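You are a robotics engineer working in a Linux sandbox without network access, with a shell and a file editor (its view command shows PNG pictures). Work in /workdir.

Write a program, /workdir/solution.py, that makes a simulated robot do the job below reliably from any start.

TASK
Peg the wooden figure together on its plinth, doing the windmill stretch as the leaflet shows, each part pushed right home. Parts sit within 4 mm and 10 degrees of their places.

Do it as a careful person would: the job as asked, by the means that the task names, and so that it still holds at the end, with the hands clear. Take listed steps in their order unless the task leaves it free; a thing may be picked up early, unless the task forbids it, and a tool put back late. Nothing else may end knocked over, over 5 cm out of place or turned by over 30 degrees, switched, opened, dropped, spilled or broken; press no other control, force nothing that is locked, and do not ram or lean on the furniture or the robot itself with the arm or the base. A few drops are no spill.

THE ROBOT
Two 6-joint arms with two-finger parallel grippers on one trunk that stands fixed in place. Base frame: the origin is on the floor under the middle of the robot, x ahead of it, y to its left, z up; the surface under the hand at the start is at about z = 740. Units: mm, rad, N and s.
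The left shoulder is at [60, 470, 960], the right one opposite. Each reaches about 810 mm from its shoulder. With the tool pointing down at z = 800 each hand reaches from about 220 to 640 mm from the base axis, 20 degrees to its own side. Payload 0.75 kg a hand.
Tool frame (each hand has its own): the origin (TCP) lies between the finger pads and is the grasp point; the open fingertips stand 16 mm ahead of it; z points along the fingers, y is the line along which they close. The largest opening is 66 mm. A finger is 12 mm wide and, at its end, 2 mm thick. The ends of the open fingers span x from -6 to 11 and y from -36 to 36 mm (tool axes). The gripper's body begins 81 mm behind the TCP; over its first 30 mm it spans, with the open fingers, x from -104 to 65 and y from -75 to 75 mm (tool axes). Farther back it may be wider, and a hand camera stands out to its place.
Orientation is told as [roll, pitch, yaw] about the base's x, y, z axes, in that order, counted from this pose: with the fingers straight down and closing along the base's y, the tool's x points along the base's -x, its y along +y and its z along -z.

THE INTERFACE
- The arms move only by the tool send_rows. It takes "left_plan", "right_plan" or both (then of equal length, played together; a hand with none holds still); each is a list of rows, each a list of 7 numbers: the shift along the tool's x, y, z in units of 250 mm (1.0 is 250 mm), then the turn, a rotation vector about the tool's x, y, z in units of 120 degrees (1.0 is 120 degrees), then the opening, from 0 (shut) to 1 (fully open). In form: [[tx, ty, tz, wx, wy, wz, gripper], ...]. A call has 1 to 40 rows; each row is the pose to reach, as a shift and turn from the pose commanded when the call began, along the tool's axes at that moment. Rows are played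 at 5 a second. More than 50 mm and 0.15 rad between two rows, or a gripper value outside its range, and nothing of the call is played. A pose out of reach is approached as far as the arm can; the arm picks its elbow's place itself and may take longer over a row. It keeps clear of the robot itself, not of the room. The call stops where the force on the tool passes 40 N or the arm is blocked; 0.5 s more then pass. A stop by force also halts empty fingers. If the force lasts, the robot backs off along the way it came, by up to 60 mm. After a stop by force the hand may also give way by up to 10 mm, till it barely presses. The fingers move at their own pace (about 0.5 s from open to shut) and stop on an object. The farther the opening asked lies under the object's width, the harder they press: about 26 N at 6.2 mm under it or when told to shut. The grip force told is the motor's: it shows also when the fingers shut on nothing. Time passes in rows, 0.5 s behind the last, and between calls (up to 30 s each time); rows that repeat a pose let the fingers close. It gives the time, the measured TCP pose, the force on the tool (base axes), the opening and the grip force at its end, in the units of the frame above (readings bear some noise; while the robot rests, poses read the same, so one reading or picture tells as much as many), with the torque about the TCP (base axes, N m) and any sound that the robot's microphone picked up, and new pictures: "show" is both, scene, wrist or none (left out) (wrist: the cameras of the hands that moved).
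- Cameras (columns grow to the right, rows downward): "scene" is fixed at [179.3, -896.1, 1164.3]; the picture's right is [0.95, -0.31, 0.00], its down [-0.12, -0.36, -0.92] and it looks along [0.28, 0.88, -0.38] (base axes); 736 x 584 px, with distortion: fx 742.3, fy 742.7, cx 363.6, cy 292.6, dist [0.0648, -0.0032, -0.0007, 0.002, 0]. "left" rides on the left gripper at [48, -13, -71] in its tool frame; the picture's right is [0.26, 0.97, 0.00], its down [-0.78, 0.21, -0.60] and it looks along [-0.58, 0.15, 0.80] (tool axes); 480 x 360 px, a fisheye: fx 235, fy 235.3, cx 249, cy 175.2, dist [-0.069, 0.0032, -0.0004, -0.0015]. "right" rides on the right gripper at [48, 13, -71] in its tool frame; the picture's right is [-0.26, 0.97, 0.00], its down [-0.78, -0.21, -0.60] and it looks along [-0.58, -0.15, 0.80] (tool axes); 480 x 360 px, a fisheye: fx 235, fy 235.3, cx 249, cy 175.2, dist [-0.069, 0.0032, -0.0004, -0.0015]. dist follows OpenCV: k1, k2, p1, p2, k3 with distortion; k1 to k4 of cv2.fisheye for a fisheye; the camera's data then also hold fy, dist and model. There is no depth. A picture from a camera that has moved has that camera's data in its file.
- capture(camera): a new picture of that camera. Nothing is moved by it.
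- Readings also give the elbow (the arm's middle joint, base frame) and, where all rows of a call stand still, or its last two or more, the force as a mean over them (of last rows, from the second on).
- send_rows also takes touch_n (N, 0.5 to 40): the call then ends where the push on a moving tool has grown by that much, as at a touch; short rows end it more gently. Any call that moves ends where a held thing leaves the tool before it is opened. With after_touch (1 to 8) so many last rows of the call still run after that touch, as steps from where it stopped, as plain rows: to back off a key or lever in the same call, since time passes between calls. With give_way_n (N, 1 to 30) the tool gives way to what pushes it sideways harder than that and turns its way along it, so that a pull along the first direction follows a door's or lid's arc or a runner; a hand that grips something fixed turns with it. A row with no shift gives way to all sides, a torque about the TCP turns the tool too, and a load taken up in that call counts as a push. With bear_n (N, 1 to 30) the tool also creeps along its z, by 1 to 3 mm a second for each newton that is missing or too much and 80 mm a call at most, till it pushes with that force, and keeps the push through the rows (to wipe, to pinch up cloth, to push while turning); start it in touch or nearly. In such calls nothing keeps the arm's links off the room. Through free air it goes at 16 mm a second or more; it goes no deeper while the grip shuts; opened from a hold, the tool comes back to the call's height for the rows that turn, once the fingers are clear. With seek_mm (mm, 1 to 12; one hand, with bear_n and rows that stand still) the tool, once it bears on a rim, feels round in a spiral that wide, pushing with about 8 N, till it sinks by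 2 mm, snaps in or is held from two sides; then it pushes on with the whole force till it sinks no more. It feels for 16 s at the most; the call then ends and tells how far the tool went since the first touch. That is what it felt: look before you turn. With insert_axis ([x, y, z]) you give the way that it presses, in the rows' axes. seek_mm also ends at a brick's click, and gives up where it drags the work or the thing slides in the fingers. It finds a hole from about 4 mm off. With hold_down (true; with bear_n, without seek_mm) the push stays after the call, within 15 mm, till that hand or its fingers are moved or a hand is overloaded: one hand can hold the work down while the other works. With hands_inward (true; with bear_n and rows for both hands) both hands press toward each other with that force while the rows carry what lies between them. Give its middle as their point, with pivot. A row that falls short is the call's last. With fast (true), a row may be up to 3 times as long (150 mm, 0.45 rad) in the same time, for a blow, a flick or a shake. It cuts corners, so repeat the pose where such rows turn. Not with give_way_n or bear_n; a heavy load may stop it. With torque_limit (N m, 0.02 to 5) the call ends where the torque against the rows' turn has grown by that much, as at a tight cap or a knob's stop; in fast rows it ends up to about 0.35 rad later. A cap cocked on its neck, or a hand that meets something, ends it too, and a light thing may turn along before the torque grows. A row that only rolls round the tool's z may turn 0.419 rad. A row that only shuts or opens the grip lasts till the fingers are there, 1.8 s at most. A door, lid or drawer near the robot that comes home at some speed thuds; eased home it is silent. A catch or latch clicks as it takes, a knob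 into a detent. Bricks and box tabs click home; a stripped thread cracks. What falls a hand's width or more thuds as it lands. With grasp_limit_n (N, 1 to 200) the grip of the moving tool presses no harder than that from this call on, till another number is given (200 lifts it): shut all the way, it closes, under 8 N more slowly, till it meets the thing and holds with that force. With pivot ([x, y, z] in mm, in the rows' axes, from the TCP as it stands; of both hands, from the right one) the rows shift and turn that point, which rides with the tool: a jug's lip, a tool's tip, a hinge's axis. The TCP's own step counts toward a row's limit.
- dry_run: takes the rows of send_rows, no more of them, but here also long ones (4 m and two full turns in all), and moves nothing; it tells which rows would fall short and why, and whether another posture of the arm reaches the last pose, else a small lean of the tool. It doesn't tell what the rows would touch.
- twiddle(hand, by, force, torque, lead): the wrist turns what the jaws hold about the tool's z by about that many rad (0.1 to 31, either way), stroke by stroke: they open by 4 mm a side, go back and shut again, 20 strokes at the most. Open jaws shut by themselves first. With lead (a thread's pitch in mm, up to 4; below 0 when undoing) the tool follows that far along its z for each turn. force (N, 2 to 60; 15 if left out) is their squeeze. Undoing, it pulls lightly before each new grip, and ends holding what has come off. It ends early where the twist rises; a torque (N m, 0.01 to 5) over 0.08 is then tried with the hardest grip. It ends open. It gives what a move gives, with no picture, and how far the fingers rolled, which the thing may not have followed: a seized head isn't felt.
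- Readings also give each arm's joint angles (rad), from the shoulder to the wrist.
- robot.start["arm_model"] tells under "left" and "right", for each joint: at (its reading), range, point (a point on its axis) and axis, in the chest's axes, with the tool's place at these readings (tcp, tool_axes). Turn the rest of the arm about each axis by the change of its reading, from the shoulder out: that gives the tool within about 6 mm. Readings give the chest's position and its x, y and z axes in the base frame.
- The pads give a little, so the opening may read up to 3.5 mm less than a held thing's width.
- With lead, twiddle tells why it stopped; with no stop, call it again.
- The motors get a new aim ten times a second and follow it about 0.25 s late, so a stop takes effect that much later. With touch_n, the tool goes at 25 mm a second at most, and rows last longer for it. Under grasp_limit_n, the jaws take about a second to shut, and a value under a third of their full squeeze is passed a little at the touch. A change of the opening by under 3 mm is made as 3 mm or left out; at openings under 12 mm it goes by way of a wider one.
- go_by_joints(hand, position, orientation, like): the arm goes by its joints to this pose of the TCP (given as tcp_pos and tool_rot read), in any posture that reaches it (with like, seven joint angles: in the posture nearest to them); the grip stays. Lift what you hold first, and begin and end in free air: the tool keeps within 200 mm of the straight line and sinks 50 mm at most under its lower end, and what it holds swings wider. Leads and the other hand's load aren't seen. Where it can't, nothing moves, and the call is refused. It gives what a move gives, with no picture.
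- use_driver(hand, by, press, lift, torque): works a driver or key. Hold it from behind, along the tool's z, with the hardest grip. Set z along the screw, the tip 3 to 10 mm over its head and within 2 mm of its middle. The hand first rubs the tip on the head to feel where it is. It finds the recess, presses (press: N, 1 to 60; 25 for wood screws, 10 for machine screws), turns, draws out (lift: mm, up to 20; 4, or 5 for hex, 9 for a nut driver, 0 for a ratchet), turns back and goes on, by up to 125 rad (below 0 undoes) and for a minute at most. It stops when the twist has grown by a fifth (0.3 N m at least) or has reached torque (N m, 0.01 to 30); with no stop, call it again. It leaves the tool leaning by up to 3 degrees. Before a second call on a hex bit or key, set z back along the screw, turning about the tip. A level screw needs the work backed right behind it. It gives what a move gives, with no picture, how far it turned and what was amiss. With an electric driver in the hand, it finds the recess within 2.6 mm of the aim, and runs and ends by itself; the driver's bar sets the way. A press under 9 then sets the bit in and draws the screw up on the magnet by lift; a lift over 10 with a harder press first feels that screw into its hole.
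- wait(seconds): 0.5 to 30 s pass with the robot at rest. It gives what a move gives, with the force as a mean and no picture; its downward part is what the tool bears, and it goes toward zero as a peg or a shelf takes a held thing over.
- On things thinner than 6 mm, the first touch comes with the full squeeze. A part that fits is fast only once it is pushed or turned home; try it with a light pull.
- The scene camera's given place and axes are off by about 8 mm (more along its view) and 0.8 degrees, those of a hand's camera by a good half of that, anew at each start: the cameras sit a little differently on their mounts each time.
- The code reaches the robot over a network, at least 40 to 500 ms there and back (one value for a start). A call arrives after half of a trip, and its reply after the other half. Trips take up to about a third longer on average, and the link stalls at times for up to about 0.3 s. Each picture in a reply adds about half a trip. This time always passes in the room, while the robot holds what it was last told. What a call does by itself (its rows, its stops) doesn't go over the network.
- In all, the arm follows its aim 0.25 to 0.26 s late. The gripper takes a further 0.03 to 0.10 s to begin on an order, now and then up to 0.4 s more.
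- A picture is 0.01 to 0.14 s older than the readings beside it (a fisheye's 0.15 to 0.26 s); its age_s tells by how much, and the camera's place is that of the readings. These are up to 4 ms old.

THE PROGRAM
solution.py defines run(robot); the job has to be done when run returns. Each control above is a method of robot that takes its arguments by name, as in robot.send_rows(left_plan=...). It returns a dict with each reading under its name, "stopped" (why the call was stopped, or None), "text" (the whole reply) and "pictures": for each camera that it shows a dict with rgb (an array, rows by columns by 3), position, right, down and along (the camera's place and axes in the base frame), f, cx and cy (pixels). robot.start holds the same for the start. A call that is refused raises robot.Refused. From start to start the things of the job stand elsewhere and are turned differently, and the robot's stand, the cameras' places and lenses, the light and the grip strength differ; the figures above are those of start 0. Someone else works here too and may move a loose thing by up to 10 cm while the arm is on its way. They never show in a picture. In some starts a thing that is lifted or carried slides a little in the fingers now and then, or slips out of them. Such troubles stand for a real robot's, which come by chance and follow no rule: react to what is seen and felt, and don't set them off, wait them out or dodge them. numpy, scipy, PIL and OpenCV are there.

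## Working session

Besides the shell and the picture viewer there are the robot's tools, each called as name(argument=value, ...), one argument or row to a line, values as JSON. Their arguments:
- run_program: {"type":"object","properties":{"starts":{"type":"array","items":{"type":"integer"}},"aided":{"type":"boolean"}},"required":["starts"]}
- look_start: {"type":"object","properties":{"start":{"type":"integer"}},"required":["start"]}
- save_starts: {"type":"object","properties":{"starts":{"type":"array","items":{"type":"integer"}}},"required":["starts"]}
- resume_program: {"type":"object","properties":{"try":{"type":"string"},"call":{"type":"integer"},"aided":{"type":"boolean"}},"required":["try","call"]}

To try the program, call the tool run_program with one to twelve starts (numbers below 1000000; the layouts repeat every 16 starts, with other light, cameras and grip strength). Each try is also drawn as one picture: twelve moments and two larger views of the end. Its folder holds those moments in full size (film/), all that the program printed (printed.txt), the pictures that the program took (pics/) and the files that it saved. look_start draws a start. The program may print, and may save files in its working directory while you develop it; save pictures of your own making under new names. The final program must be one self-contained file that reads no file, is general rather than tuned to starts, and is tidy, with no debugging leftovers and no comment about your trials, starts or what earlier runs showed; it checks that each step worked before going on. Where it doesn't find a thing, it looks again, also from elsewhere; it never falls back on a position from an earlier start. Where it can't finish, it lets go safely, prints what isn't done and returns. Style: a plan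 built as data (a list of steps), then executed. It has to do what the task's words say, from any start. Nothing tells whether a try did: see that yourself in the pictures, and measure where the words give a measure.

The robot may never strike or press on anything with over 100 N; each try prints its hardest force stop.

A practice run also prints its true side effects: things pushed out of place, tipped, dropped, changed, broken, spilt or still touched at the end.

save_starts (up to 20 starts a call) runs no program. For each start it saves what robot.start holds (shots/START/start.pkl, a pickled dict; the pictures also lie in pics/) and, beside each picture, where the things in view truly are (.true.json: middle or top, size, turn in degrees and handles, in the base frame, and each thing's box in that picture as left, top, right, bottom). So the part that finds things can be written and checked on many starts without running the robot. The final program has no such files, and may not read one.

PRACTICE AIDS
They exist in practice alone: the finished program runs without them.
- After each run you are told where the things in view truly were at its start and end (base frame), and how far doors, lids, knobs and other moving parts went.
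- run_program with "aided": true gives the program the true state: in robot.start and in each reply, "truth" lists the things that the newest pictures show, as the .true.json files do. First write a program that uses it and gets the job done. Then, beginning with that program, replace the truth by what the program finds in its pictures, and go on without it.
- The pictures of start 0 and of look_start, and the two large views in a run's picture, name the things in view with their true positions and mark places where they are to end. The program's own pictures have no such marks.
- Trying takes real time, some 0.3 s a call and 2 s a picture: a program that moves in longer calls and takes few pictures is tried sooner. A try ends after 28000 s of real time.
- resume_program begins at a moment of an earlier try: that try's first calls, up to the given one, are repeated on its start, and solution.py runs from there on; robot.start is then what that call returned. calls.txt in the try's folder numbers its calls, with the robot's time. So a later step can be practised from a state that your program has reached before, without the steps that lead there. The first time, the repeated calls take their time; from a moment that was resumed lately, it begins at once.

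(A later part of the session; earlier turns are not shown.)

```bash
cd /workdir; cat dev/world.py dev/belief.py dev/kit.py; cat tools/mont.py; python3 tools/mont.py view/m.png 2 1.0 0 runs/037_start88/ov/001_0.jpg runs/037_start88/ov/002_0.jpg runs/037_start88/ov/005_0.jpg runs/037_start88/ov/007_0.jpg
```

```text
from arm import *

# ---------------------------------------------------------------- the robot and what it sees


class Trouble(Exception):
    """A step did not work as planned."""


class World:
    """The robot, its cameras and the kit, kept up to date from every reply and picture."""

    def __init__(self, robot):
        self.robot, self.belief, self.rng = robot, Belief(), np.random.default_rng(0)
        self.arms = {hand: Arm(self.belief, hand, robot.start) for hand in ('left', 'right')}
        self.cameras = {hand: arm.camera for hand, arm in self.arms.items()}
        self.cameras['scene'] = Thing(self.belief, 'camera', told_pose(robot.start['pictures']['scene']), doubt(8, 0.012))
        self.greens, self.things, self.traces, self.failed_grips = {}, [], [], []
        self.board = self.plinth = None

    def other(self, arm):
        return self.arms['left' if arm.hand == 'right' else 'right']

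    def add(self, kind, carrier, pose, deviations):
        place = pose if carrier is None else inverse(carrier.pose) @ pose
        self.things.append(Thing(self.belief, kind, place, deviations, carrier))
        return self.things[-1]

    def loose(self, kind=None):
        """The parts that lie about, neither held nor built in."""
        return [thing for thing in self.things[2:] if thing.carrier is self.board and kind in (None, thing.kind)]

    def figure(self):
        """The parts that are built in."""
        return [thing for thing in self.things if thing.carrier is self.plinth]

    def view(self, name, picture=None, masked=True):
        """A picture of that camera, with the robot taken out of it."""
        if picture is None:
            picture = self.robot.capture(camera=name)['pictures'][name]
        view = View(picture, self.cameras[name], self.greens.get(name))
        for arm in self.arms.values():
            if arm.hand != name:
                centres, radii = arm.balls(arm.q[None], arm.opening)
                view.mask_balls(np.c_[centres[0], radii + 4][radii > 0])
            for finger in arm.fingers if masked else ():
                loft = finger.shape.lofts[0]
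                for low, high in zip(loft.levels[:-1], loft.levels[1:]):
                    points = finger.shape.points[np.abs(finger.shape.points[:, 2] - (low + high) / 2) <= (high - low) / 2]
                    view.mask(carry(finger.pose, points), 2)
        return view

    def coarse_guess(self, view):
        """The errors with which the board's green and the plinth's black mat best fill their places in the view."""
        things, eye, covariance = (self.board, self.plinth), view.pose[:3, 3], self.belief.covariance
        link = np.concatenate([self.belief.link(view, thing) for thing in things])
        variances, ways = np.linalg.eigh(link @ covariance @ link.T)
        ways, deviations = ways[:, variances > 1e-7], np.sqrt(variances[variances > 1e-7])
        rows, columns = (7 * index for index in np.nonzero(view.clear[::7, ::7]))
        rays, chance = view.rays(np.c_[columns, rows]).astype(np.float32), view.chance(rows, columns)
        # What is dark or coloured may stand before the board; the white table does not.
        as_board, as_mat = 1.2 * chance[GREEN] - 0.8 * chance[WHITE] - 0.2, 0.6 * chance[BLACK] - chance[GREEN] - 0.3

        def covered(index, draws, height, middle, half):
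            pose, steps = things[index].pose, (draws * deviations @ ways.T)[:, 6 * index:6 * index + 6]
            back = inverse(frame(pose[:3, 3] + steps[:, :3], Rotation.from_rotvec(steps[:, 3:]).as_matrix() @ pose[:3, :3]))
            start, way = carry(back, eye).astype(np.float32)[..., None], back[:, :3, :3].astype(np.float32) @ rays.T
            spots = start[:, :2] + way[:, :2] * (height - start[:, 2:]) / np.minimum(way[:, 2:], -1e-3)
            return (np.abs(spots[:, 0] - middle[0]) < half[0]) & (np.abs(spots[:, 1] - middle[1]) < half[1])

        draws = np.zeros((1, len(deviations)))
        for size in (1.1, 0.6, 0.4, 0.25, 0.15, 0.1, 0.06, 0.03):
            more = np.repeat(draws, 400 // len(draws), 0)
            draws = np.concatenate([draws, more + size * self.rng.normal(size=more.shape)])
            green = covered(0, draws, 0, BOARD_MIDDLE, BOARD_HALF) & ~covered(1, draws, 8, (0, 0), (97, 77))
            fits = green @ as_board + covered(1, draws, 18, (0, 0), (85, 65)) @ as_mat - np.square(draws).sum(1)
            draws = draws[np.argsort(-fits)[:10]]
        return covariance @ link.T @ ways @ (draws[0] / deviations)

    def absorb(self, views):
        """Corrects the belief by the views; one in which the plinth may lie far off is first fitted by colours."""
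        link = self.belief.link(views[0], self.plinth)[:3]
        scatter = np.sqrt(np.trace(link @ self.belief.covariance @ link.T)) / np.linalg.norm(self.plinth.middle - views[0].pose[:3, 3])
        reach, guess = (10, self.coarse_guess(views[0])) if scatter * views[0].focal[0] > 8 else (24, 0)
        self.traces = self.belief.absorb(views, self.things, self.things, reach, guess)
        return views

    def look(self, *names, enough=0.35):
        """Takes and absorbs views; where a hand finds less than enough of the plinth's edges, its arm is doubted."""
        self.board.loosen(doubt([0.05, 0.05, 0], [0, 0, 1e-4]))
        views = self.absorb([self.view(name) for name in names])
        share, count = self.seen(self.plinth, views[0])
        if names[0] in self.arms and share < enough and count > 50:
            arm = self.arms[names[0]]
            self.reconsider(views, arm.slots, np.r_[arm.LASTING / 3, arm.LOCAL * 2])
        return views

    def reconsider(self, views, slots, deviations):
        """Doubts these errors anew, if the views last absorbed then fit clearly better; tells whether they do."""
        matches = sum(trace.matches() for trace in self.traces)
        self.belief.retract()
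        covariance = self.belief.covariance.copy()
        self.belief.fade(slots, 1, deviations)
        self.absorb(views)
        if sum(trace.matches() for trace in self.traces) > 1.15 * matches + 15:
            return True
        self.belief.retract()
        self.belief.covariance = covariance
        self.absorb(views)
        return False

    def seen(self, thing, view=None):
        """The share of the thing's edges that the last look, or this view of it, found, and how many were in sight."""
        traces = [trace for trace in self.traces if trace.thing is thing and view in (None, trace.view)]
        count = sum(len(trace.points) for trace in traces)
        return sum(trace.matches() for trace in traces) / max(count, 1), count

    def lacks(self, thing):
        """Whether the last look should have shown the thing, and did not."""
        share, count = self.seen(thing)
        return share < 0.15 and count > 25

    def find_fingers(self, arm):
        """Learns how the hand's camera sits on its mount from where it sees the fingers."""
        view = self.view(arm.hand, masked=False)
        self.belief.absorb([view], arm.fingers, arm.fingers)

    def send(self, arm, rows, **options):
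        reply = self.robot.send_rows(**{arm.hand + '_plan': rows}, **options)
        for each in self.arms.values():
            each.read(reply)
        return reply

    def follow(self, arm, aims):
        """Sends the joint aims after the first, which is the present one."""
        for first in range(0, len(aims) - 1, 40):
            stopped = self.send(arm, arm.rows(aims[first], aims[first + 1:first + 41]))['stopped']
            if stopped:
                arm.slack = np.zeros(6)
                raise Trouble(f'the {arm.hand} arm stopped: {stopped}')
            if arm.held is not None and arm.opening < EMPTY:
                raise Trouble(f'the {arm.held.kind} has left the fingers')

    def move(self, arm, path, pace=30, rest=1, corners=False):
        """Leads the arm along a joint path at this many millimetres a row."""
        aims = arm.aims(subdivided(np.array([arm.q, *np.repeat(path, 1 + corners, 0)]), pace, pace / 250))
        self.follow(arm, np.concatenate([aims[:1], subdivided(aims, 45, 0.135), np.repeat(aims[-1:], rest, 0)]))

    def line(self, arm, goal):
        """The joint path that takes the tool straight to the goal."""
        step = gap(goal, arm.pose)
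        count = int(max(np.linalg.norm(step[:3]) / 10, np.linalg.norm(step[3:]) / 0.05)) + 1
        path = arm.joints_for(np.array([nudged(arm.pose, step * (i + 1) / count) for i in range(count)]))
        if joint_margin(path).min() < -0.13 or np.abs(np.diff([arm.q, *path], axis=0)).max() > 0.7:
            raise Trouble(f'the {arm.hand} arm cannot reach that far')
        return path

    def glide(self, arm, goal, pace=12):
        self.move(arm, self.line(arm, goal), pace)

    def inch(self, arm, goal, askew=np.inf, stiffness=15):
        """A short glide without the shoulder, whose friction is too coarse for it; gives by how far each joint trails its aim.

        Where that would leave the tool more than askew radians off, the shoulder has to take part.
        """
        q = arm.joints_near(goal, arm.q[1], stiffness)
        if stride(arm.pose_at(q), goal)[1] > askew:
            self.glide(arm, goal, 3)
            return arm.slack
        aims = arm.aims(subdivided(np.array([arm.q, q]), 2, 0.015))
        aims[1:, 1], arm.slack[1] = arm.q[1], 0
        self.follow(arm, np.concatenate([aims, aims[-1:]]))
        return aims[-1] - arm.q

    def set_fingers(self, arm, opening, **options):
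        arm.opening_asked = float(np.clip(opening, 0, FULL_OPENING))
        return self.send(arm, arm.rows(arm.q, np.array([arm.q] * 2)), **options)
from kit import *

# ---------------------------------------------------------------- what is known, and how well


def doubt(mm, rad):
    return np.r_[np.broadcast_to(mm, 3), np.broadcast_to(rad, 3)].astype(float)


class Belief:
    """One joint Gaussian over the errors of the arms, the cameras and the things."""

    def __init__(self):
        self.covariance, self.members, self.before = np.zeros((0, 0)), [], None

    def enrol(self, member, deviations):
        start = len(self.covariance)
        self.covariance = np.pad(self.covariance, (0, len(deviations)))
        self.members.append(member)
        slots = slice(start, len(self.covariance))
        self.fade(slots, 0, deviations)
        return slots

    def fade(self, slots, share, deviations):
        """Keeps a share of what is known of these errors, and adds new ones."""
        self.covariance[slots] *= share
        self.covariance[:, slots] *= share
        self.covariance[slots, slots] += np.diag(np.square(deviations) + 1e-10)

    def link(self, view, thing):
        """How the errors nudge a thing against the camera of a view."""
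        return thing.jacobian() - lever(thing.pose[:3, 3] - view.pose[:3, 3]) @ view.camera.jacobian()

    def correct(self, step, views=()):
        for member in self.members:
            member.correct(step[member.slots])
        for view in views:
            view.pose = view.camera.pose

    def absorb(self, views, things, blockers, reach=24, guess=0):
        """Fits everything to the edges that the views show of the things, from a guess at the errors; gives the last traces."""
        prior, moved = np.linalg.inv(self.covariance), np.zeros(len(self.covariance)) + guess
        self.before = self.covariance, moved
        self.correct(moved, views)
        pairs = [(view, thing, self.link(view, thing)) for view in views for thing in things if view.covers(thing)]
        traces, information = [], prior
        for round_number in range(8):
            traces = [Trace(view, thing, blockers, link @ self.covariance @ link.T, reach) for view, thing, link in pairs]
            for sharpness in (0.8, 0.5, 0.35, 0.25):
                information, gradient = prior.copy(), prior @ moved
                for trace, (_, _, link) in zip(traces, pairs):
                    weight, pull = trace.evidence(sharpness)
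                    information += link.T @ weight @ link
                    gradient += link.T @ pull
                step = -np.linalg.solve(information, gradient)
                moved += step
                self.correct(step, views)
            widest = max([trace.reach for trace in traces], default=0)
            if widest <= 3 and round_number:
                break
            reach = max(3, int(widest * 0.62))
        covariance = np.linalg.inv(information)
        self.covariance = (covariance + covariance.T) / 2
        return traces

    def retract(self):
        """Takes back what was absorbed last."""
        self.covariance, moved = self.before
        self.correct(-moved)


class Thing:
    """A frame, with or without a shape, at an uncertain place on its carrier (the room if None)."""

    def __init__(self, belief, kind, place, deviations=None, carrier=None):
        self.belief, self.kind, self.shape = belief, kind, SHAPES.get(kind)
        self.place, self.carrier = place, carrier
        self.slots = None if deviations is None else belief.enrol(self, deviations)

    @property
    def pose(self):
        return self.place if self.carrier is None else self.carrier.pose @ self.place

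    def put(self, carrier, pose, deviations):
        """Forgets what was known: the thing is about at this pose, and rides on this carrier from now on."""
        self.carrier, self.place = carrier, inverse(carrier.pose) @ pose
        self.belief.fade(self.slots, 0, deviations)

    def loosen(self, deviations):
        self.belief.fade(self.slots, 1, deviations)

    def correct(self, step):
        self.place = nudged(self.place, step)

    def jacobian(self):
        outer, J = np.eye(4), np.zeros((6, len(self.belief.covariance)))
        if self.carrier is not None:
            outer = self.carrier.pose
            J = lever(outer[:3, :3] @ self.place[:3, 3]) @ self.carrier.jacobian()
        if self.slots is not None:
            J[:, self.slots] = np.kron(np.eye(2), outer[:3, :3])
        return J

    def hides(self, points, eye):
        back = inverse(self.pose)
        return self.shape.hides(carry(back, points), carry(back, eye))

    def distance(self, points):
        return self.shape.distance(carry(inverse(self.pose), points))

    @property
    def middle(self):
        return carry(self.pose, self.shape.centre)
from cam import *

# ---------------------------------------------------------------- the kit and the hands, as shapes

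# A part's frame lies in the mouth of its hole (between the two of the hip block), with z up the hole.
PEG_LENGTH, NECK_LENGTH = 11, 19
NECK = frame([-26.8, 0, 56.3], rot_y(np.radians(-80)))
BOARD_THICKNESS = 9
BOARD_MIDDLE, BOARD_HALF = np.array([25, 0]), np.array([170, 300])
STUBS = [(15, 260), (15, -250), (5, -150), (-75, 150), (-75, -250), (-85, 245), (-90, -150),
         (140, 265), (150, -255), (50, 175), (140, -112), (140, -178)]
ALONG_X = frame(R=np.array([[0, 0, 1], [1, 0, 0], [0, 1, 0.0]]))


def peg(z, at=(0, 0)):
    return lathe([(z, 3.9), (z + 10.1, 3.9), (z + 10.9, 3.1)], WOOD, frame([*at, 0]), 16)


def limb(levels, radii, colours):
    return lathe(list(zip(levels, radii)), colours)


def board_lofts():
    slab = Loft([-BOARD_THICKNESS, -0.8, 0], [oblong(*BOARD_HALF, BOARD_MIDDLE)] * 3, [BROWN, GREEN])
    post = lathe([(0, 8.7), (60.5, 8.7)], WOOD, frame([150, 175, 0]), 16)
    stubs = [(*at, 0) for at in STUBS] + [(150, 175, 60.5)]
    return [slab, post] + [lathe([(0, 3.3), (6.4, 3.3)], WOOD, frame(at), 12) for at in stubs]


def plinth_lofts():
    squares = [block(3.9, 3.9, 18, 29, WOOD, (55, y)) for y in (33, -33)]
    return [block(95, 75, 0, 15.3, BROWN), block(85, 65, 15.3, 18.1, BLACK), peg(18, (-45, 0))] + squares


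def shoe_lofts():
    sole, ankle = oval(31.1, 15, 2.7, (-14, 0)), oval(12.2, 11.5, 2.7, (0.5, 0))
    return [Loft([0, 4.2, 12.6, 24], [sole, sole, sole, ankle], [WHITE, BLUE, BLUE]), peg(24)]


def hip_lofts():
    halves = [(21.9, 53.9), (22.1, 54.9), (22.6, 55.5), (22.9, 54.6), (21.4, 50.7), (20.1, 44.3)]
    return [Loft([0, 4, 12, 22, 30, 34.3], [oval(a, b, 3.2, count=48) for a, b in halves], BLACK), peg(34)]


def trunk_lofts():
    def body(sections, power):
        outlines = [oval(half, (top - low) / 2, power, (0, (top + low) / 2), 48) for _, half, low, top in sections]
        return Loft([section[0] for section in sections], outlines, NAVY, ALONG_X)

    chest = body([(-22.8, 11.8, 44.2, 71.6), (-15.8, 23.3, 20.5, 93.5), (-13.8, 24.9, 18.8, 94), (10, 26.7, 18.6, 97.7),
                  (30.2, 28.7, 24.6, 95.6), (51.1, 32.2, 30.9, 93.5), (73.5, 41, 40.1, 94.5)], 3.2)
    seat = body([(73.5, 40.8, 60.4, 92.5), (85, 41.1, 60.8, 90.7), (99, 41.3, 60.8, 87.9), (110.4, 38.2, 60.8, 84.4),
                 (117.5, 36, 60.8, 80.9), (124.7, 26, 60.8, 69)], 4.6)
    return [chest, seat, limb([0, 20, 87, 106.3], [15.4, 17.4, 18.3, 16], NAVY), peg(106),
            lathe([(-8, 9), (-0.6, 9)], WOOD, NECK, 16), lathe([(-0.6, 3.9), (18.2, 3.9), (19, 3.1)], WOOD, NECK, 16)]


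def finger_lofts(side):
    sections = [(-70, -18.8, 17.3, 9.5, 24.8), (-52, -23.3, 22.8, 6.8, 27.6), (-48, -25.3, 26.5, 6.5, 27.3),
                (-43, -25.1, 26.3, 6.6, 26.1), (-38, -22.6, 24.8, 5.9, 24.7), (-33, -20.6, 20.9, 5.3, 23),
                (-25, -17.2, 16.6, 4.3, 21.2), (-10, -12.2, 13.5, 2.9, 14.8), (3, -7.2, 11, 1.5, 8.7),
                (16, -1.6, 8.8, -0.4, 2.1)]
    outlines = [oblong((x1 - x0) / 2, (y1 - y0) / 2, ((x0 + x1) / 2, side * (y0 + y1) / 2))
                for _, x0, x1, y0, y1 in sections]
    return [Loft([section[0] for section in sections], outlines, BLACK)]


SHAPES = {
    'board': Shape(board_lofts(), 4, 3, 0.12),
    'plinth': Shape(plinth_lofts(), 2, 1.5),
    'shoe': Shape(shoe_lofts()),
    'shin': Shape([limb([0, 12, 28, 44, 56, 66.2], [10.3, 10.4, 13, 15.6, 14.5, 13.4], WOOD), peg(66)]),
    'thigh': Shape([limb([0, 12, 26, 42, 58, 70.2], [13.9, 15.2, 17, 19.1, 20.3, 20.2], BLACK), peg(70)]),
    'hip block': Shape(hip_lofts()),
    'pegged arm': Shape([limb([0, 4, 12, 20, 28, 34, 46, 58, 68, 78, 88, 100, 114, 126, 134.3],
                              [13.1, 14.2, 14, 12.2, 8.7, 8, 9.3, 11, 11.1, 9.7, 10.2, 11.7, 12.8, 12.4, 12.3],
                              WOOD), peg(134)]),
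    'trunk': Shape(trunk_lofts(), 2, 1.5),
    'wristband arm': Shape([limb([0, 10, 24, 38, 50, 62, 76, 86.6, 92.6, 95, 101, 107, 114, 121, 126, 128],
                                 [11.9, 12.4, 12.6, 11.1, 9.6, 11, 10, 8.8, 8, 7.6, 9.5, 11.8, 11.3, 9.7, 6.5, 3.6],
                                 [WOOD] * 7 + [BLACK] + [WOOD] * 7)]),
    'head': Shape([limb([0, 4, 10, 16, 24, 28, 34, 40, 45, 52, 57, 60, 62],
                        [7.7, 13.7, 18.1, 20.5, 21.3, 20.8, 19.5, 16.7, 12.1, 10.2, 9.9, 7.8, 4.1],
                        [WOOD] * 4 + [HAIR] * 8)]),
    'finger +': Shape(finger_lofts(1)),
    'finger -': Shape(finger_lofts(-1)),
}
ROUND = {'shin', 'thigh', 'pegged arm', 'wristband arm', 'head'}
MASSES = {'trunk': 0.27}
HOLES = {kind: np.array({'hip block': [(0, 33, 0), (0, -33, 0)], 'trunk': [(0, 0, 0), (100, 0, 60)]}.get(kind, [(0, 0, 0)]))
         for kind in SHAPES}


def mouth_of(kind):
    """Where such a part meets its pegs, in its own frame."""
    return HOLES[kind].mean(0)
import sys,glob
from PIL import Image, ImageDraw
def mont(files,out,cols=3,scale=1.0,rot=False):
    ims=[Image.open(f).convert('RGB') for f in files]
    if rot: ims=[i.rotate(180) for i in ims]
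    w=int(max(i.width for i in ims)*scale);h=int(max(i.height for i in ims)*scale)
    rows=(len(ims)+cols-1)//cols
    M=Image.new('RGB',(w*cols,h*rows))
    for k,(i,f) in enumerate(zip(ims,files)):
        j=i.resize((int(i.width*scale),int(i.height*scale)),Image.LANCZOS)
        ImageDraw.Draw(j).text((3,3),f.split('/')[-1],fill=(255,255,0))
        M.paste(j,((k%cols)*w,(k//cols)*h))
    M.save(out)
if __name__=='__main__':
    out,cols,scale,rot=sys.argv[1:5]
    mont(sys.argv[5:],out,int(cols),float(scale),rot=='1')
```

View /workdir/view/m.png

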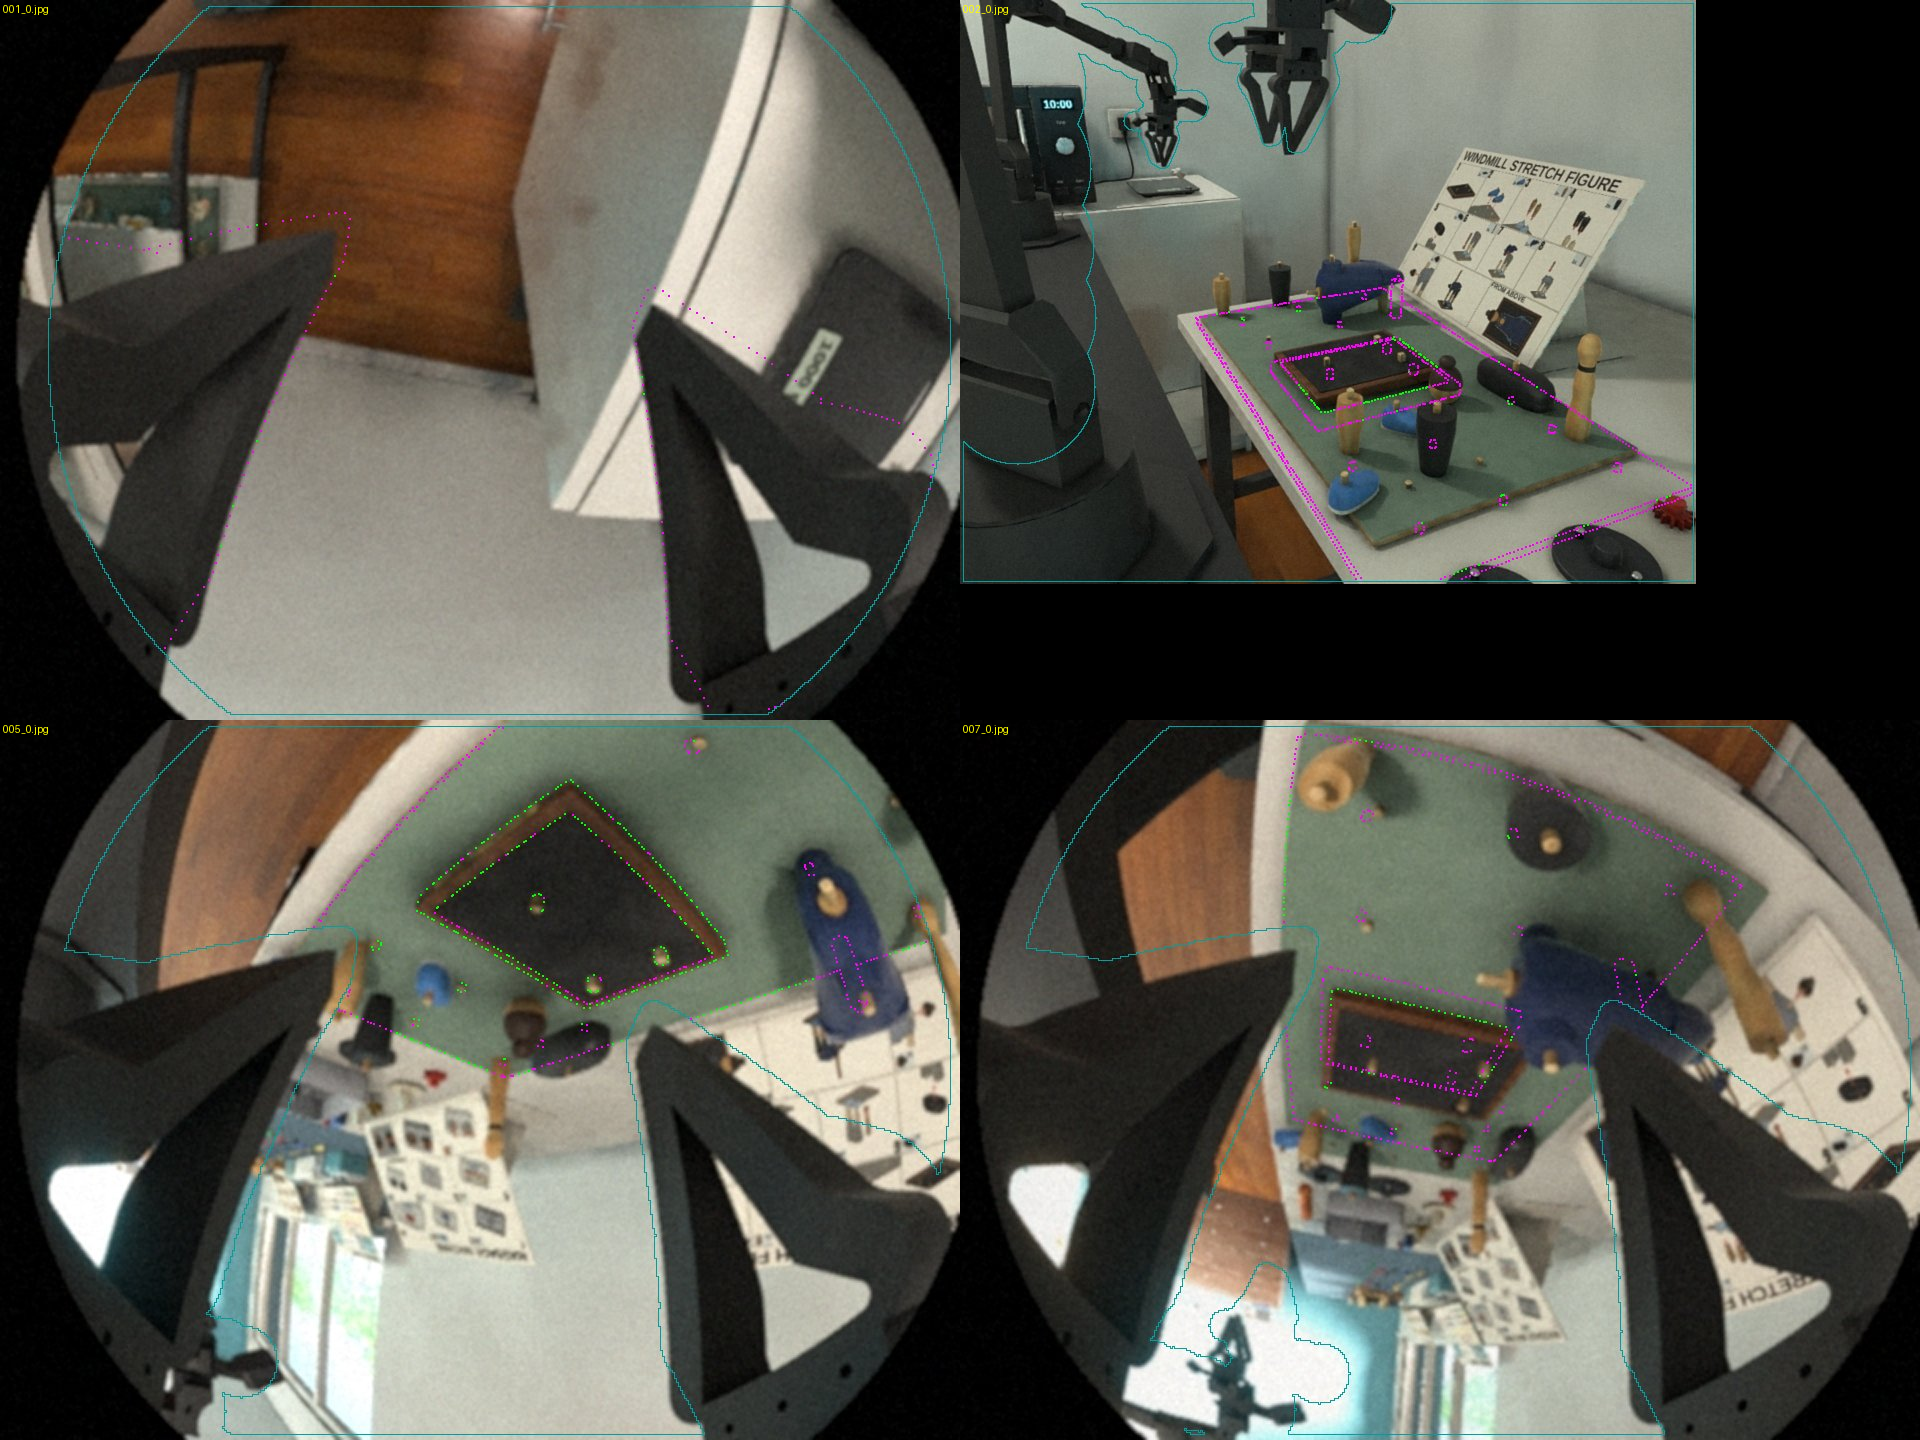

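```bash
cd /workdir; cat dev/harness.py; cat tools/regtest.py; ls shots; ls runs | tail -40 | tr '\n' ' '; df -h /workdir | tail -1
```

```text
"""Development only: runs the built program with logging."""
import pickle, time, os, sys, traceback, numpy as np, cv2
import built as B
from built import *
KIND={'toy shoe':'shoe','figure shin':'shin','figure thigh':'thigh','hip block':'hip block','pegged arm':'pegged arm','figure trunk':'trunk','wristband arm':'wristband arm','figure head':'head','weighted plinth':'plinth'}
np.set_printoptions(precision=1,suppress=True,linewidth=200)
class Tap:
    def __init__(s,robot):
        s._r=robot; s.start=robot.start; s.Refused=robot.Refused; s.log=[('start',{},robot.start)]; s.last=robot.start; s.f=open('notes.txt','w'); s.goal=None; s.truth=robot.start.get('truth',[]); s.time=0; s.views=[]; s.world=None
    def __getattr__(s,name):
        def call(**k):
            r=getattr(s._r,name)(**k); s.log.append((name,k,{**r,'pictures':{n:{**p,'rgb':None} for n,p in r.get('pictures',{}).items()}})); s.last=r; s.time=r.get('time',s.time)
            if r.get('truth'): s.truth=r['truth']
            if r.get('stopped'): s.say('   STOP',r['stopped'])
            if name=='send_rows':
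                x=[l for l in r['text'].split('\n') if l and not l.startswith(('left','right','chest','time','stop'))]
                if x: s.say('   TEXT',x)
            return r
        return call
    def say(s,*a): print('[%d]'%(len(s.log)-1),*a,file=s.f,flush=True)
    def keep(s,v):
        with open('views.pkl','ab') as f: pickle.dump(v,f)
    def save(s):
        for _,_,r in s.log:
            for p in r.get('pictures',{}).values():
                p['rgb']=None
        import resource; s.say('PEAK MB',resource.getrusage(resource.RUSAGE_SELF).ru_maxrss//1024,'CPU',int(time.process_time()))
        pickle.dump(s.log,open('log.pkl','wb'))
def truth_pose(t):
    k=KIND[t['name']]; R=rot_z(np.radians(t['yaw']+90))
    p=np.array(t['centre'])-R@(SHAPES[k].centre if k!='trunk' else [38,0,0]); p[2]=t['foot_top_z'][0]
    return frame(p,R)
def overlay(view,traces,s=2):
    im=cv2.resize(np.asarray(view.picture['rgb']),None,fx=s,fy=s,interpolation=cv2.INTER_CUBIC)
    edge=cv2.resize(view.clear,None,fx=s,fy=s,interpolation=cv2.INTER_NEAREST); im[cv2.morphologyEx(edge,cv2.MORPH_GRADIENT,np.ones((2,2)))>0]=(0,160,160)
    for t in traces:
        if t.view is not view or not len(t.points): continue
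        ok=(np.abs(t.misses())<t.leeway)&(t.worth>.2)
        for u,g in zip(np.rint((view.project(carry(t.thing.pose,t.points))+.5)*s-.5).astype(int),ok):
            cv2.rectangle(im,(int(u[0]),int(u[1])),(int(u[0])+1,int(u[1])+1),(0,255,0) if g else (255,0,255),-1)
    return im
def rel(pose,seat):
    T=inverse(seat)@pose
    return np.r_[T[:3,3],np.degrees([T[0,2],T[1,2],np.arctan2(T[1,0],T[0,0])])]
def true_of(tap,part):
    c=[t for t in tap.truth if KIND.get(t['name'])==part.kind]
    if not c: return ''
    t=min(c,key=lambda t:np.linalg.norm(t['centre']-part.middle)); return 'true %s yaw%d tilt%d foot%d'%(np.array(t['centre']).astype(int),t['yaw']+90,t['tilt'],t['foot_top_z'][0])
def wrap(owner,name,before=None,after=None):
    old=getattr(owner,name)
    def new(*a,**k):
        if before: before(*a,**k)
        r=old(*a,**k)
        if after: after(r,*a,**k)
        return r
    setattr(owner,name,new)
def instrument(tap):
    os.makedirs('ov',exist_ok=True); S=dict(part=None,goal=None,press=False)
    def state(): 
        p=S['part']
        if p is None: return ''
        s='%s mid%s'%(p.kind,p.middle)
        if S['goal']: s+=' rel%s'%rel(p.pose,S['goal']())
        elif not isinstance(p.carrier,Arm): s+=' tilt%.1f'%np.degrees(np.arccos(min(1,p.pose[2,2])))
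        if isinstance(p.carrier,Arm): s+=' grip%s'%(gap(p.place,S['grip'])*[1,1,1,57,57,57])
        return s
    def absorbed(tr,self,views,*a,**k):
        if self is not tap.world.belief or S.get('quiet'): return
        for i,v in enumerate(views):
            if tap.world: tap.keep(dict(call=len(tap.log)-1,camera=[n for n,c in tap.world.cameras.items() if c is v.camera][0],picture={k:(x if k!='rgb' else cv2.imencode('.png',np.asarray(x))[1].tobytes()) for k,x in v.picture.items()},pose=v.pose,clear=np.packbits(v.clear),green=v.green,things=[(t.kind,t.pose) for t in tap.world.things]))
            cv2.imwrite('ov/%03d_%d.jpg'%(len(tap.log)-1,i),overlay(v,tr,2 if v.fisheye else 1)[...,::-1],[cv2.IMWRITE_JPEG_QUALITY,85])
        m=' '.join('%d/%d'%(t.matches(),len(t.points)) for t in tr if t.thing is S['part'])
        bad=' '.join('%s:%d/%d'%(t.thing.kind[:6],t.matches(),len(t.points)) for t in tr if t.thing is not S['part'] and len(t.points)>30 and t.matches()<.3*len(t.points))
        tap.say('   look',m,state(),true_of(tap,S['part']) if S['part'] else '','BAD '+bad if bad else '')
    wrap(Belief,'absorb',after=absorbed)
    wrap(View,'__init__',after=lambda r,v,p,*a:setattr(v,'picture',p))
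    wrap(World,'__init__',after=lambda r,w,*a:setattr(tap,'world',w))
    def taking(w,leg,*a):
        part=leg.part
        S.update(part=part,goal=None,grip=inverse(leg.spin@leg.hold.tool))
        tap.say('== take',part.kind,leg.arm.hand,'tilt',leg.hold.tilt,'flip'*leg.hold.flip,'at',leg.hold.at,'t=%d'%tap.time,'->','seat' if leg.final else 'any' if leg.rest is None else leg.rest[:3,3])
    wrap(B,'shove',lambda w,p:(S.update(part=p.part,goal=None),tap.say('== SHOVE',p.part.kind,p.arm.hand,p.shift)))
    if os.path.exists('/workdir/dev/drops.txt'):
        odds=eval(open('/workdir/dev/drops.txt').read()); rng=np.random.default_rng(); old_travel=B.travel; done=[]
        def travel(w,arm,goal):
            k=arm.held and arm.held.kind
            if k and k not in done and len(done)<odds['most'] and rng.random()<odds.get(k,odds['any']):
                done.append(k); P=subdivided(np.array([arm.q,*route(w,arm,goal)]),10,.04); w.move(arm,P[:max(1,int(len(P)*rng.uniform(.3,.92)**2))][::-3][::-1],26)
                tap.say('INJECT DROP',k,arm.held.middle); w.set_fingers(arm,66); w.set_fingers(arm,0); w.set_fingers(arm,0); raise Trouble('injected')
            old_travel(w,arm,goal)
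        B.travel=travel
    wrap(B,'grasp',taking,lambda r,w,leg,*a:tap.say('   holds',leg.arm.opening,'grip',[x[2][leg.arm.hand+'_grip_force'] for x in tap.log[-3:] if x[0]=='send_rows']))
    wrap(B,'bring_over',lambda w,arm,goal,*a:(S.update(goal=goal),tap.say(' - bring')))
    wrap(B,'lower',lambda w,arm,*a,**k:S.update(free=arm.force),lambda r,w,arm,pose,h:tap.say('   LOWER',h,'-> %.1f'%r,mouth_from(arm.held,pose)[:2],'F',arm.force-S['free'],state()))
    wrap(World,'inch',lambda w,arm,goal,*a:S.update(q=arm.q),lambda r,w,arm,goal,*a:tap.say('   inch',gap(arm.pose,goal)*[1,1,1,57,57,57],'dq',(arm.q-S['q'])*1000,'ov%.1f'%overload(arm.q,arm.held and arm.held.kind)))
    wrap(B,'push_home',after=lambda r,*a:tap.say('   PUSH',r))
    wrap(B,'put_away',lambda *a:tap.say('PUT AWAY'))
    wrap(Job,'judge',after=lambda r,j,v,s,g:(r is None or not is_home(s.kind,r,j.seat(s))) and tap.say('   judge',s.name,None if r is None else rel(r,j.seat(s))))
    wrap(B,'let_go',lambda *a:tap.say(' - let go'),lambda r,w,*a:tap.say('   plinth',rel(w.plinth.pose,w.board.pose),true_of(tap,w.plinth)))
    wrap(B,'find_part',after=lambda r,w,views,kind,*a:tap.say('   find',kind,'%.2f'%r[0],len(views),'views',carry(r[1],SHAPES[kind].centre),'tilt %.0f'%np.degrees(np.arccos(min(1,r[1][2,2]))),true_of(tap,Thing(None,kind,r[1]))))
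    wrap(World,'reconsider',lambda w,v,*a:S.update(was=inverse(w.plinth.pose)@v[0].pose,quiet=True),lambda r,w,v,s,d:(S.update(quiet=False),r and tap.say('   RECONSIDER',len(d),gap(inverse(w.plinth.pose)@v[0].pose,S['was'])*[1,1,1,57,57,57],'%.2f %d'%w.seen(w.plinth),state())))
    wrap(B,'refit',after=lambda r,*a:tap.say('   REFIT %.2f'%r[1]))
    wrap(Job,'inspect',lambda j:tap.say('INSPECT'),lambda r,j:[tap.say('   built',s.name,rel(p.pose,j.seat(s))[:5],true_of(tap,p)) for s,p in j.built.items() if np.abs(rel(p.pose,j.seat(s))[:5]).max()>1.5])
    wrap(B,'reseat',lambda *a:tap.say('RESEAT'))
    wrap(B,'watch_neck',after=lambda r,w,arm:tap.say('   neck',rel(arm.held.pose,r)[:5],'sway',(inverse(w.plinth.pose)@r-STEPS[-1].place)[:3,3]))
    wrap(Trouble,'__init__',lambda e,m:tap.say('TROUBLE',m))
    B.print=lambda *a:(tap.say(traceback.format_exc()) if sys.exc_info()[0] not in (None,Trouble) else 0, 'trouble' in a[0] or print(*a))
    wrap(Job,'check',lambda *a:S.update(part=None,goal=None))
    wrap(B,'plan_carry',lambda *a:S.update(t=time.process_time()),lambda r,w,part,*a:(r[0]>25 or time.process_time()-S['t']>5) and tap.say('   plan',part.kind,'%.0f'%r[0],len(r[1]),'legs','%.0fs'%(time.process_time()-S['t'])))
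    return S
def named():
    N={('shape',k):v for k,v in SHAPES.items()}
    N.update({('step',i):s for i,s in enumerate(STEPS)})
    return N
def checkpoint(tap,job):
    N={id(v):k for k,v in named().items()}; N[id(tap)]=('tap',)
    job.world.traces=[]
    with open('ck_%03d.pkl'%(len(tap.log)-1+tap.first),'wb') as f:
        p=pickle.Pickler(f); p.persistent_id=lambda o:N.get(id(o)); p.dump(job)
def restore(tap,path):
    N=named(); N['tap',]=tap
    u=pickle.Unpickler(open(path,'rb')); u.persistent_load=lambda k:N[k]; job=u.load(); tap.world=job.world
    return job
def run_logged(robot):
    tap=Tap(robot); instrument(tap); tap.first=0
    wrap(Job,'check',lambda job,*a:checkpoint(tap,job))
    try:
        if os.path.exists('/workdir/dev/raw.py'): exec(open('/workdir/dev/raw.py').read(),dict(vars(B),tap=tap))
        elif robot.start.get('time',1)>0 and os.path.exists('/workdir/dev/resume.txt'):
            path=open('/workdir/dev/resume.txt').read().strip(); n=int(path[-7:-4]); tap.log+=[('skip',{},{})]*n
            job=restore(tap,path); hook='/workdir/dev/hook.py'
            if os.path.exists(hook): exec(open(hook).read(),dict(vars(B),**dict(B=B,os=os,true_of=true_of,rel=rel,job=job,world=job.world,tap=tap)))
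            else: B.survey=lambda w:0; job.work(); print([s.name for s in job.undone()])
        elif os.path.exists('/workdir/dev/hook.py'):
            world=World(tap); job=Job(world); survey(world); exec(open('/workdir/dev/hook.py').read(),dict(vars(B),**dict(B=B,os=os,true_of=true_of,rel=rel,job=job,world=world,tap=tap)))
        else: B.run(tap)
    except Exception: tap.say(traceback.format_exc()); print('FAILED')
    finally: tap.save()

def load_views(path):
    out=[]
    with open(path,'rb') as f:
        while f.peek(1):
            v=pickle.load(f); out+=v if isinstance(v,list) else [v]
    return out
"""regtest.py RUNGLOB [stress]: replays the survey's registration."""
import sys,glob,pickle,time; sys.path[:0]=['/workdir/dev']
from harness import *
def pic(v):
    p=dict(v['picture']); p['rgb']=cv2.imdecode(np.frombuffer(p['rgb'],np.uint8),1); return p
stress=float(sys.argv[2]) if len(sys.argv)>2 else 0
for d in sorted(glob.glob('/workdir/runs/'+sys.argv[1])):
    try: L=pickle.load(open(d+'/log.pkl','rb')); V=load_views(d+'/views.pkl')
    except Exception: continue
    if len(V)<12 or V[0]['call']>3: continue
    start=L[0][2]; first=[v for v in V[:6] if v['call']<=2]
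    for v in first[2:5]: start['pictures'][v['camera']]=pic(v)
    bycall={v['call']:v for v in V[:2]+V[5:30]}
    class R:
        def capture(s,camera): return {'pictures':{camera:pic(bycall[s.n])}}
    r=R(); r.start=start; w=World(r)
    for r.n,a in zip((1,2),w.arms.values()): w.find_fingers(a)
    t0=time.time(); find_board(w); out=['%.2f/%.2f'%(w.seen(w.board)[0],w.seen(w.plinth)[0])]
    for a in w.arms.values(): a.correct(np.random.normal(size=17)*np.r_[a.LASTING,a.LOCAL]*stress)
    n=0
    C=[i for i,x in enumerate(L) if x[0]=='capture' and i>2][:7]
    for r.n in [j for i in (2,0,1,5,3,4,6) for j in (C[i]-1,C[i])]:
        name,k,rep=L[r.n]
        if name=='send_rows':
            for a in w.arms.values(): a.read(rep)
        elif name=='capture':
            v=w.look(k['camera'],enough=.8)[0]; n+=1; old=bycall[r.n]
            e=stride(inverse(w.plinth.pose)@v.pose,inverse(old['things'][1][1])@old['pose'])
            out.append('%s %.2f/%.2f e%.1f'%(k['camera'][0],w.seen(w.board)[0],w.seen(w.plinth)[0],e[0]))
            if 'ov' in sys.argv: cv2.imwrite('/tmp/reg_%s_%d.png'%(d[-2:],n),overlay(v,w.traces,2 if v.fisheye else 1)[...,::-1])
            if n==7: break
    print(d[-11:],*out,'%.0fs'%(time.time()-t0),sep='|',flush=True)
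0
1
10
11
12
13
14
15
2
3
4
5
6
7
8
9
028_start35 028_start36 028_start38 028_start39 028_start40 029_start39 030_start33 031_start39 032_start32 032_start34 033_start49 033_start51 033_start53 033_start54 033_start57 033_start58 033_start59 033_start60 033_start62 033_start63 034_start59 035_start11 036_start65 036_start67 036_start68 036_start72 036_start75 036_start77 036_start78 036_start91 037_start107 037_start69 037_start70 037_start71 037_start73 037_start74 037_start76 037_start79 037_start83 037_start88 /dev/vda        252G   13G   69G  16% /
```

save_starts(
  starts=[88,1000,1001,1002,1003,1004,1005,1006,1007,1008,1009,1010,1011,1012,1013,1014,1015,1016,1017,1018],
)

```text
shots/88: start.pkl, pics/000_scene.true.json, pics/000_right.true.json, pics/000_left.true.json
shots/1000: start.pkl, pics/000_scene.true.json, pics/000_right.true.json, pics/000_left.true.json
shots/1001: start.pkl, pics/000_scene.true.json, pics/000_right.true.json, pics/000_left.true.json
shots/1002: start.pkl, pics/000_scene.true.json, pics/000_right.true.json, pics/000_left.true.json
shots/1003: start.pkl, pics/000_scene.true.json, pics/000_right.true.json, pics/000_left.true.json
shots/1004: start.pkl, pics/000_scene.true.json, pics/000_right.true.json, pics/000_left.true.json
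shots/1005: start.pkl, pics/000_scene.true.json, pics/000_right.true.json, pics/000_left.true.json
shots/1006: start.pkl, pics/000_scene.true.json, pics/000_right.true.json, pics/000_left.true.json
shots/1007: start.pkl, pics/000_scene.true.json, pics/000_right.true.json, pics/000_left.true.json
shots/1008: start.pkl, pics/000_scene.true.json, pics/000_right.true.json, pics/000_left.true.json
shots/1009: start.pkl, pics/000_scene.true.json, pics/000_right.true.json, pics/000_left.true.json
shots/1010: start.pkl, pics/000_scene.true.json, pics/000_right.true.json, pics/000_left.true.json
shots/1011: start.pkl, pics/000_scene.true.json, pics/000_right.true.json, pics/000_left.true.json
shots/1012: start.pkl, pics/000_scene.true.json, pics/000_right.true.json, pics/000_left.true.json
shots/1013: start.pkl, pics/000_scene.true.json, pics/000_right.true.json, pics/000_left.true.json
shots/1014: start.pkl, pics/000_scene.true.json, pics/000_right.true.json, pics/000_left.true.json
shots/1015: start.pkl, pics/000_scene.true.json, pics/000_right.true.json, pics/000_left.true.json
shots/1016: start.pkl, pics/000_scene.true.json, pics/000_right.true.json, pics/000_left.true.json
shots/1017: start.pkl, pics/000_scene.true.json, pics/000_right.true.json, pics/000_left.true.json
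shots/1018: start.pkl, pics/000_scene.true.json, pics/000_right.true.json, pics/000_left.true.json
```

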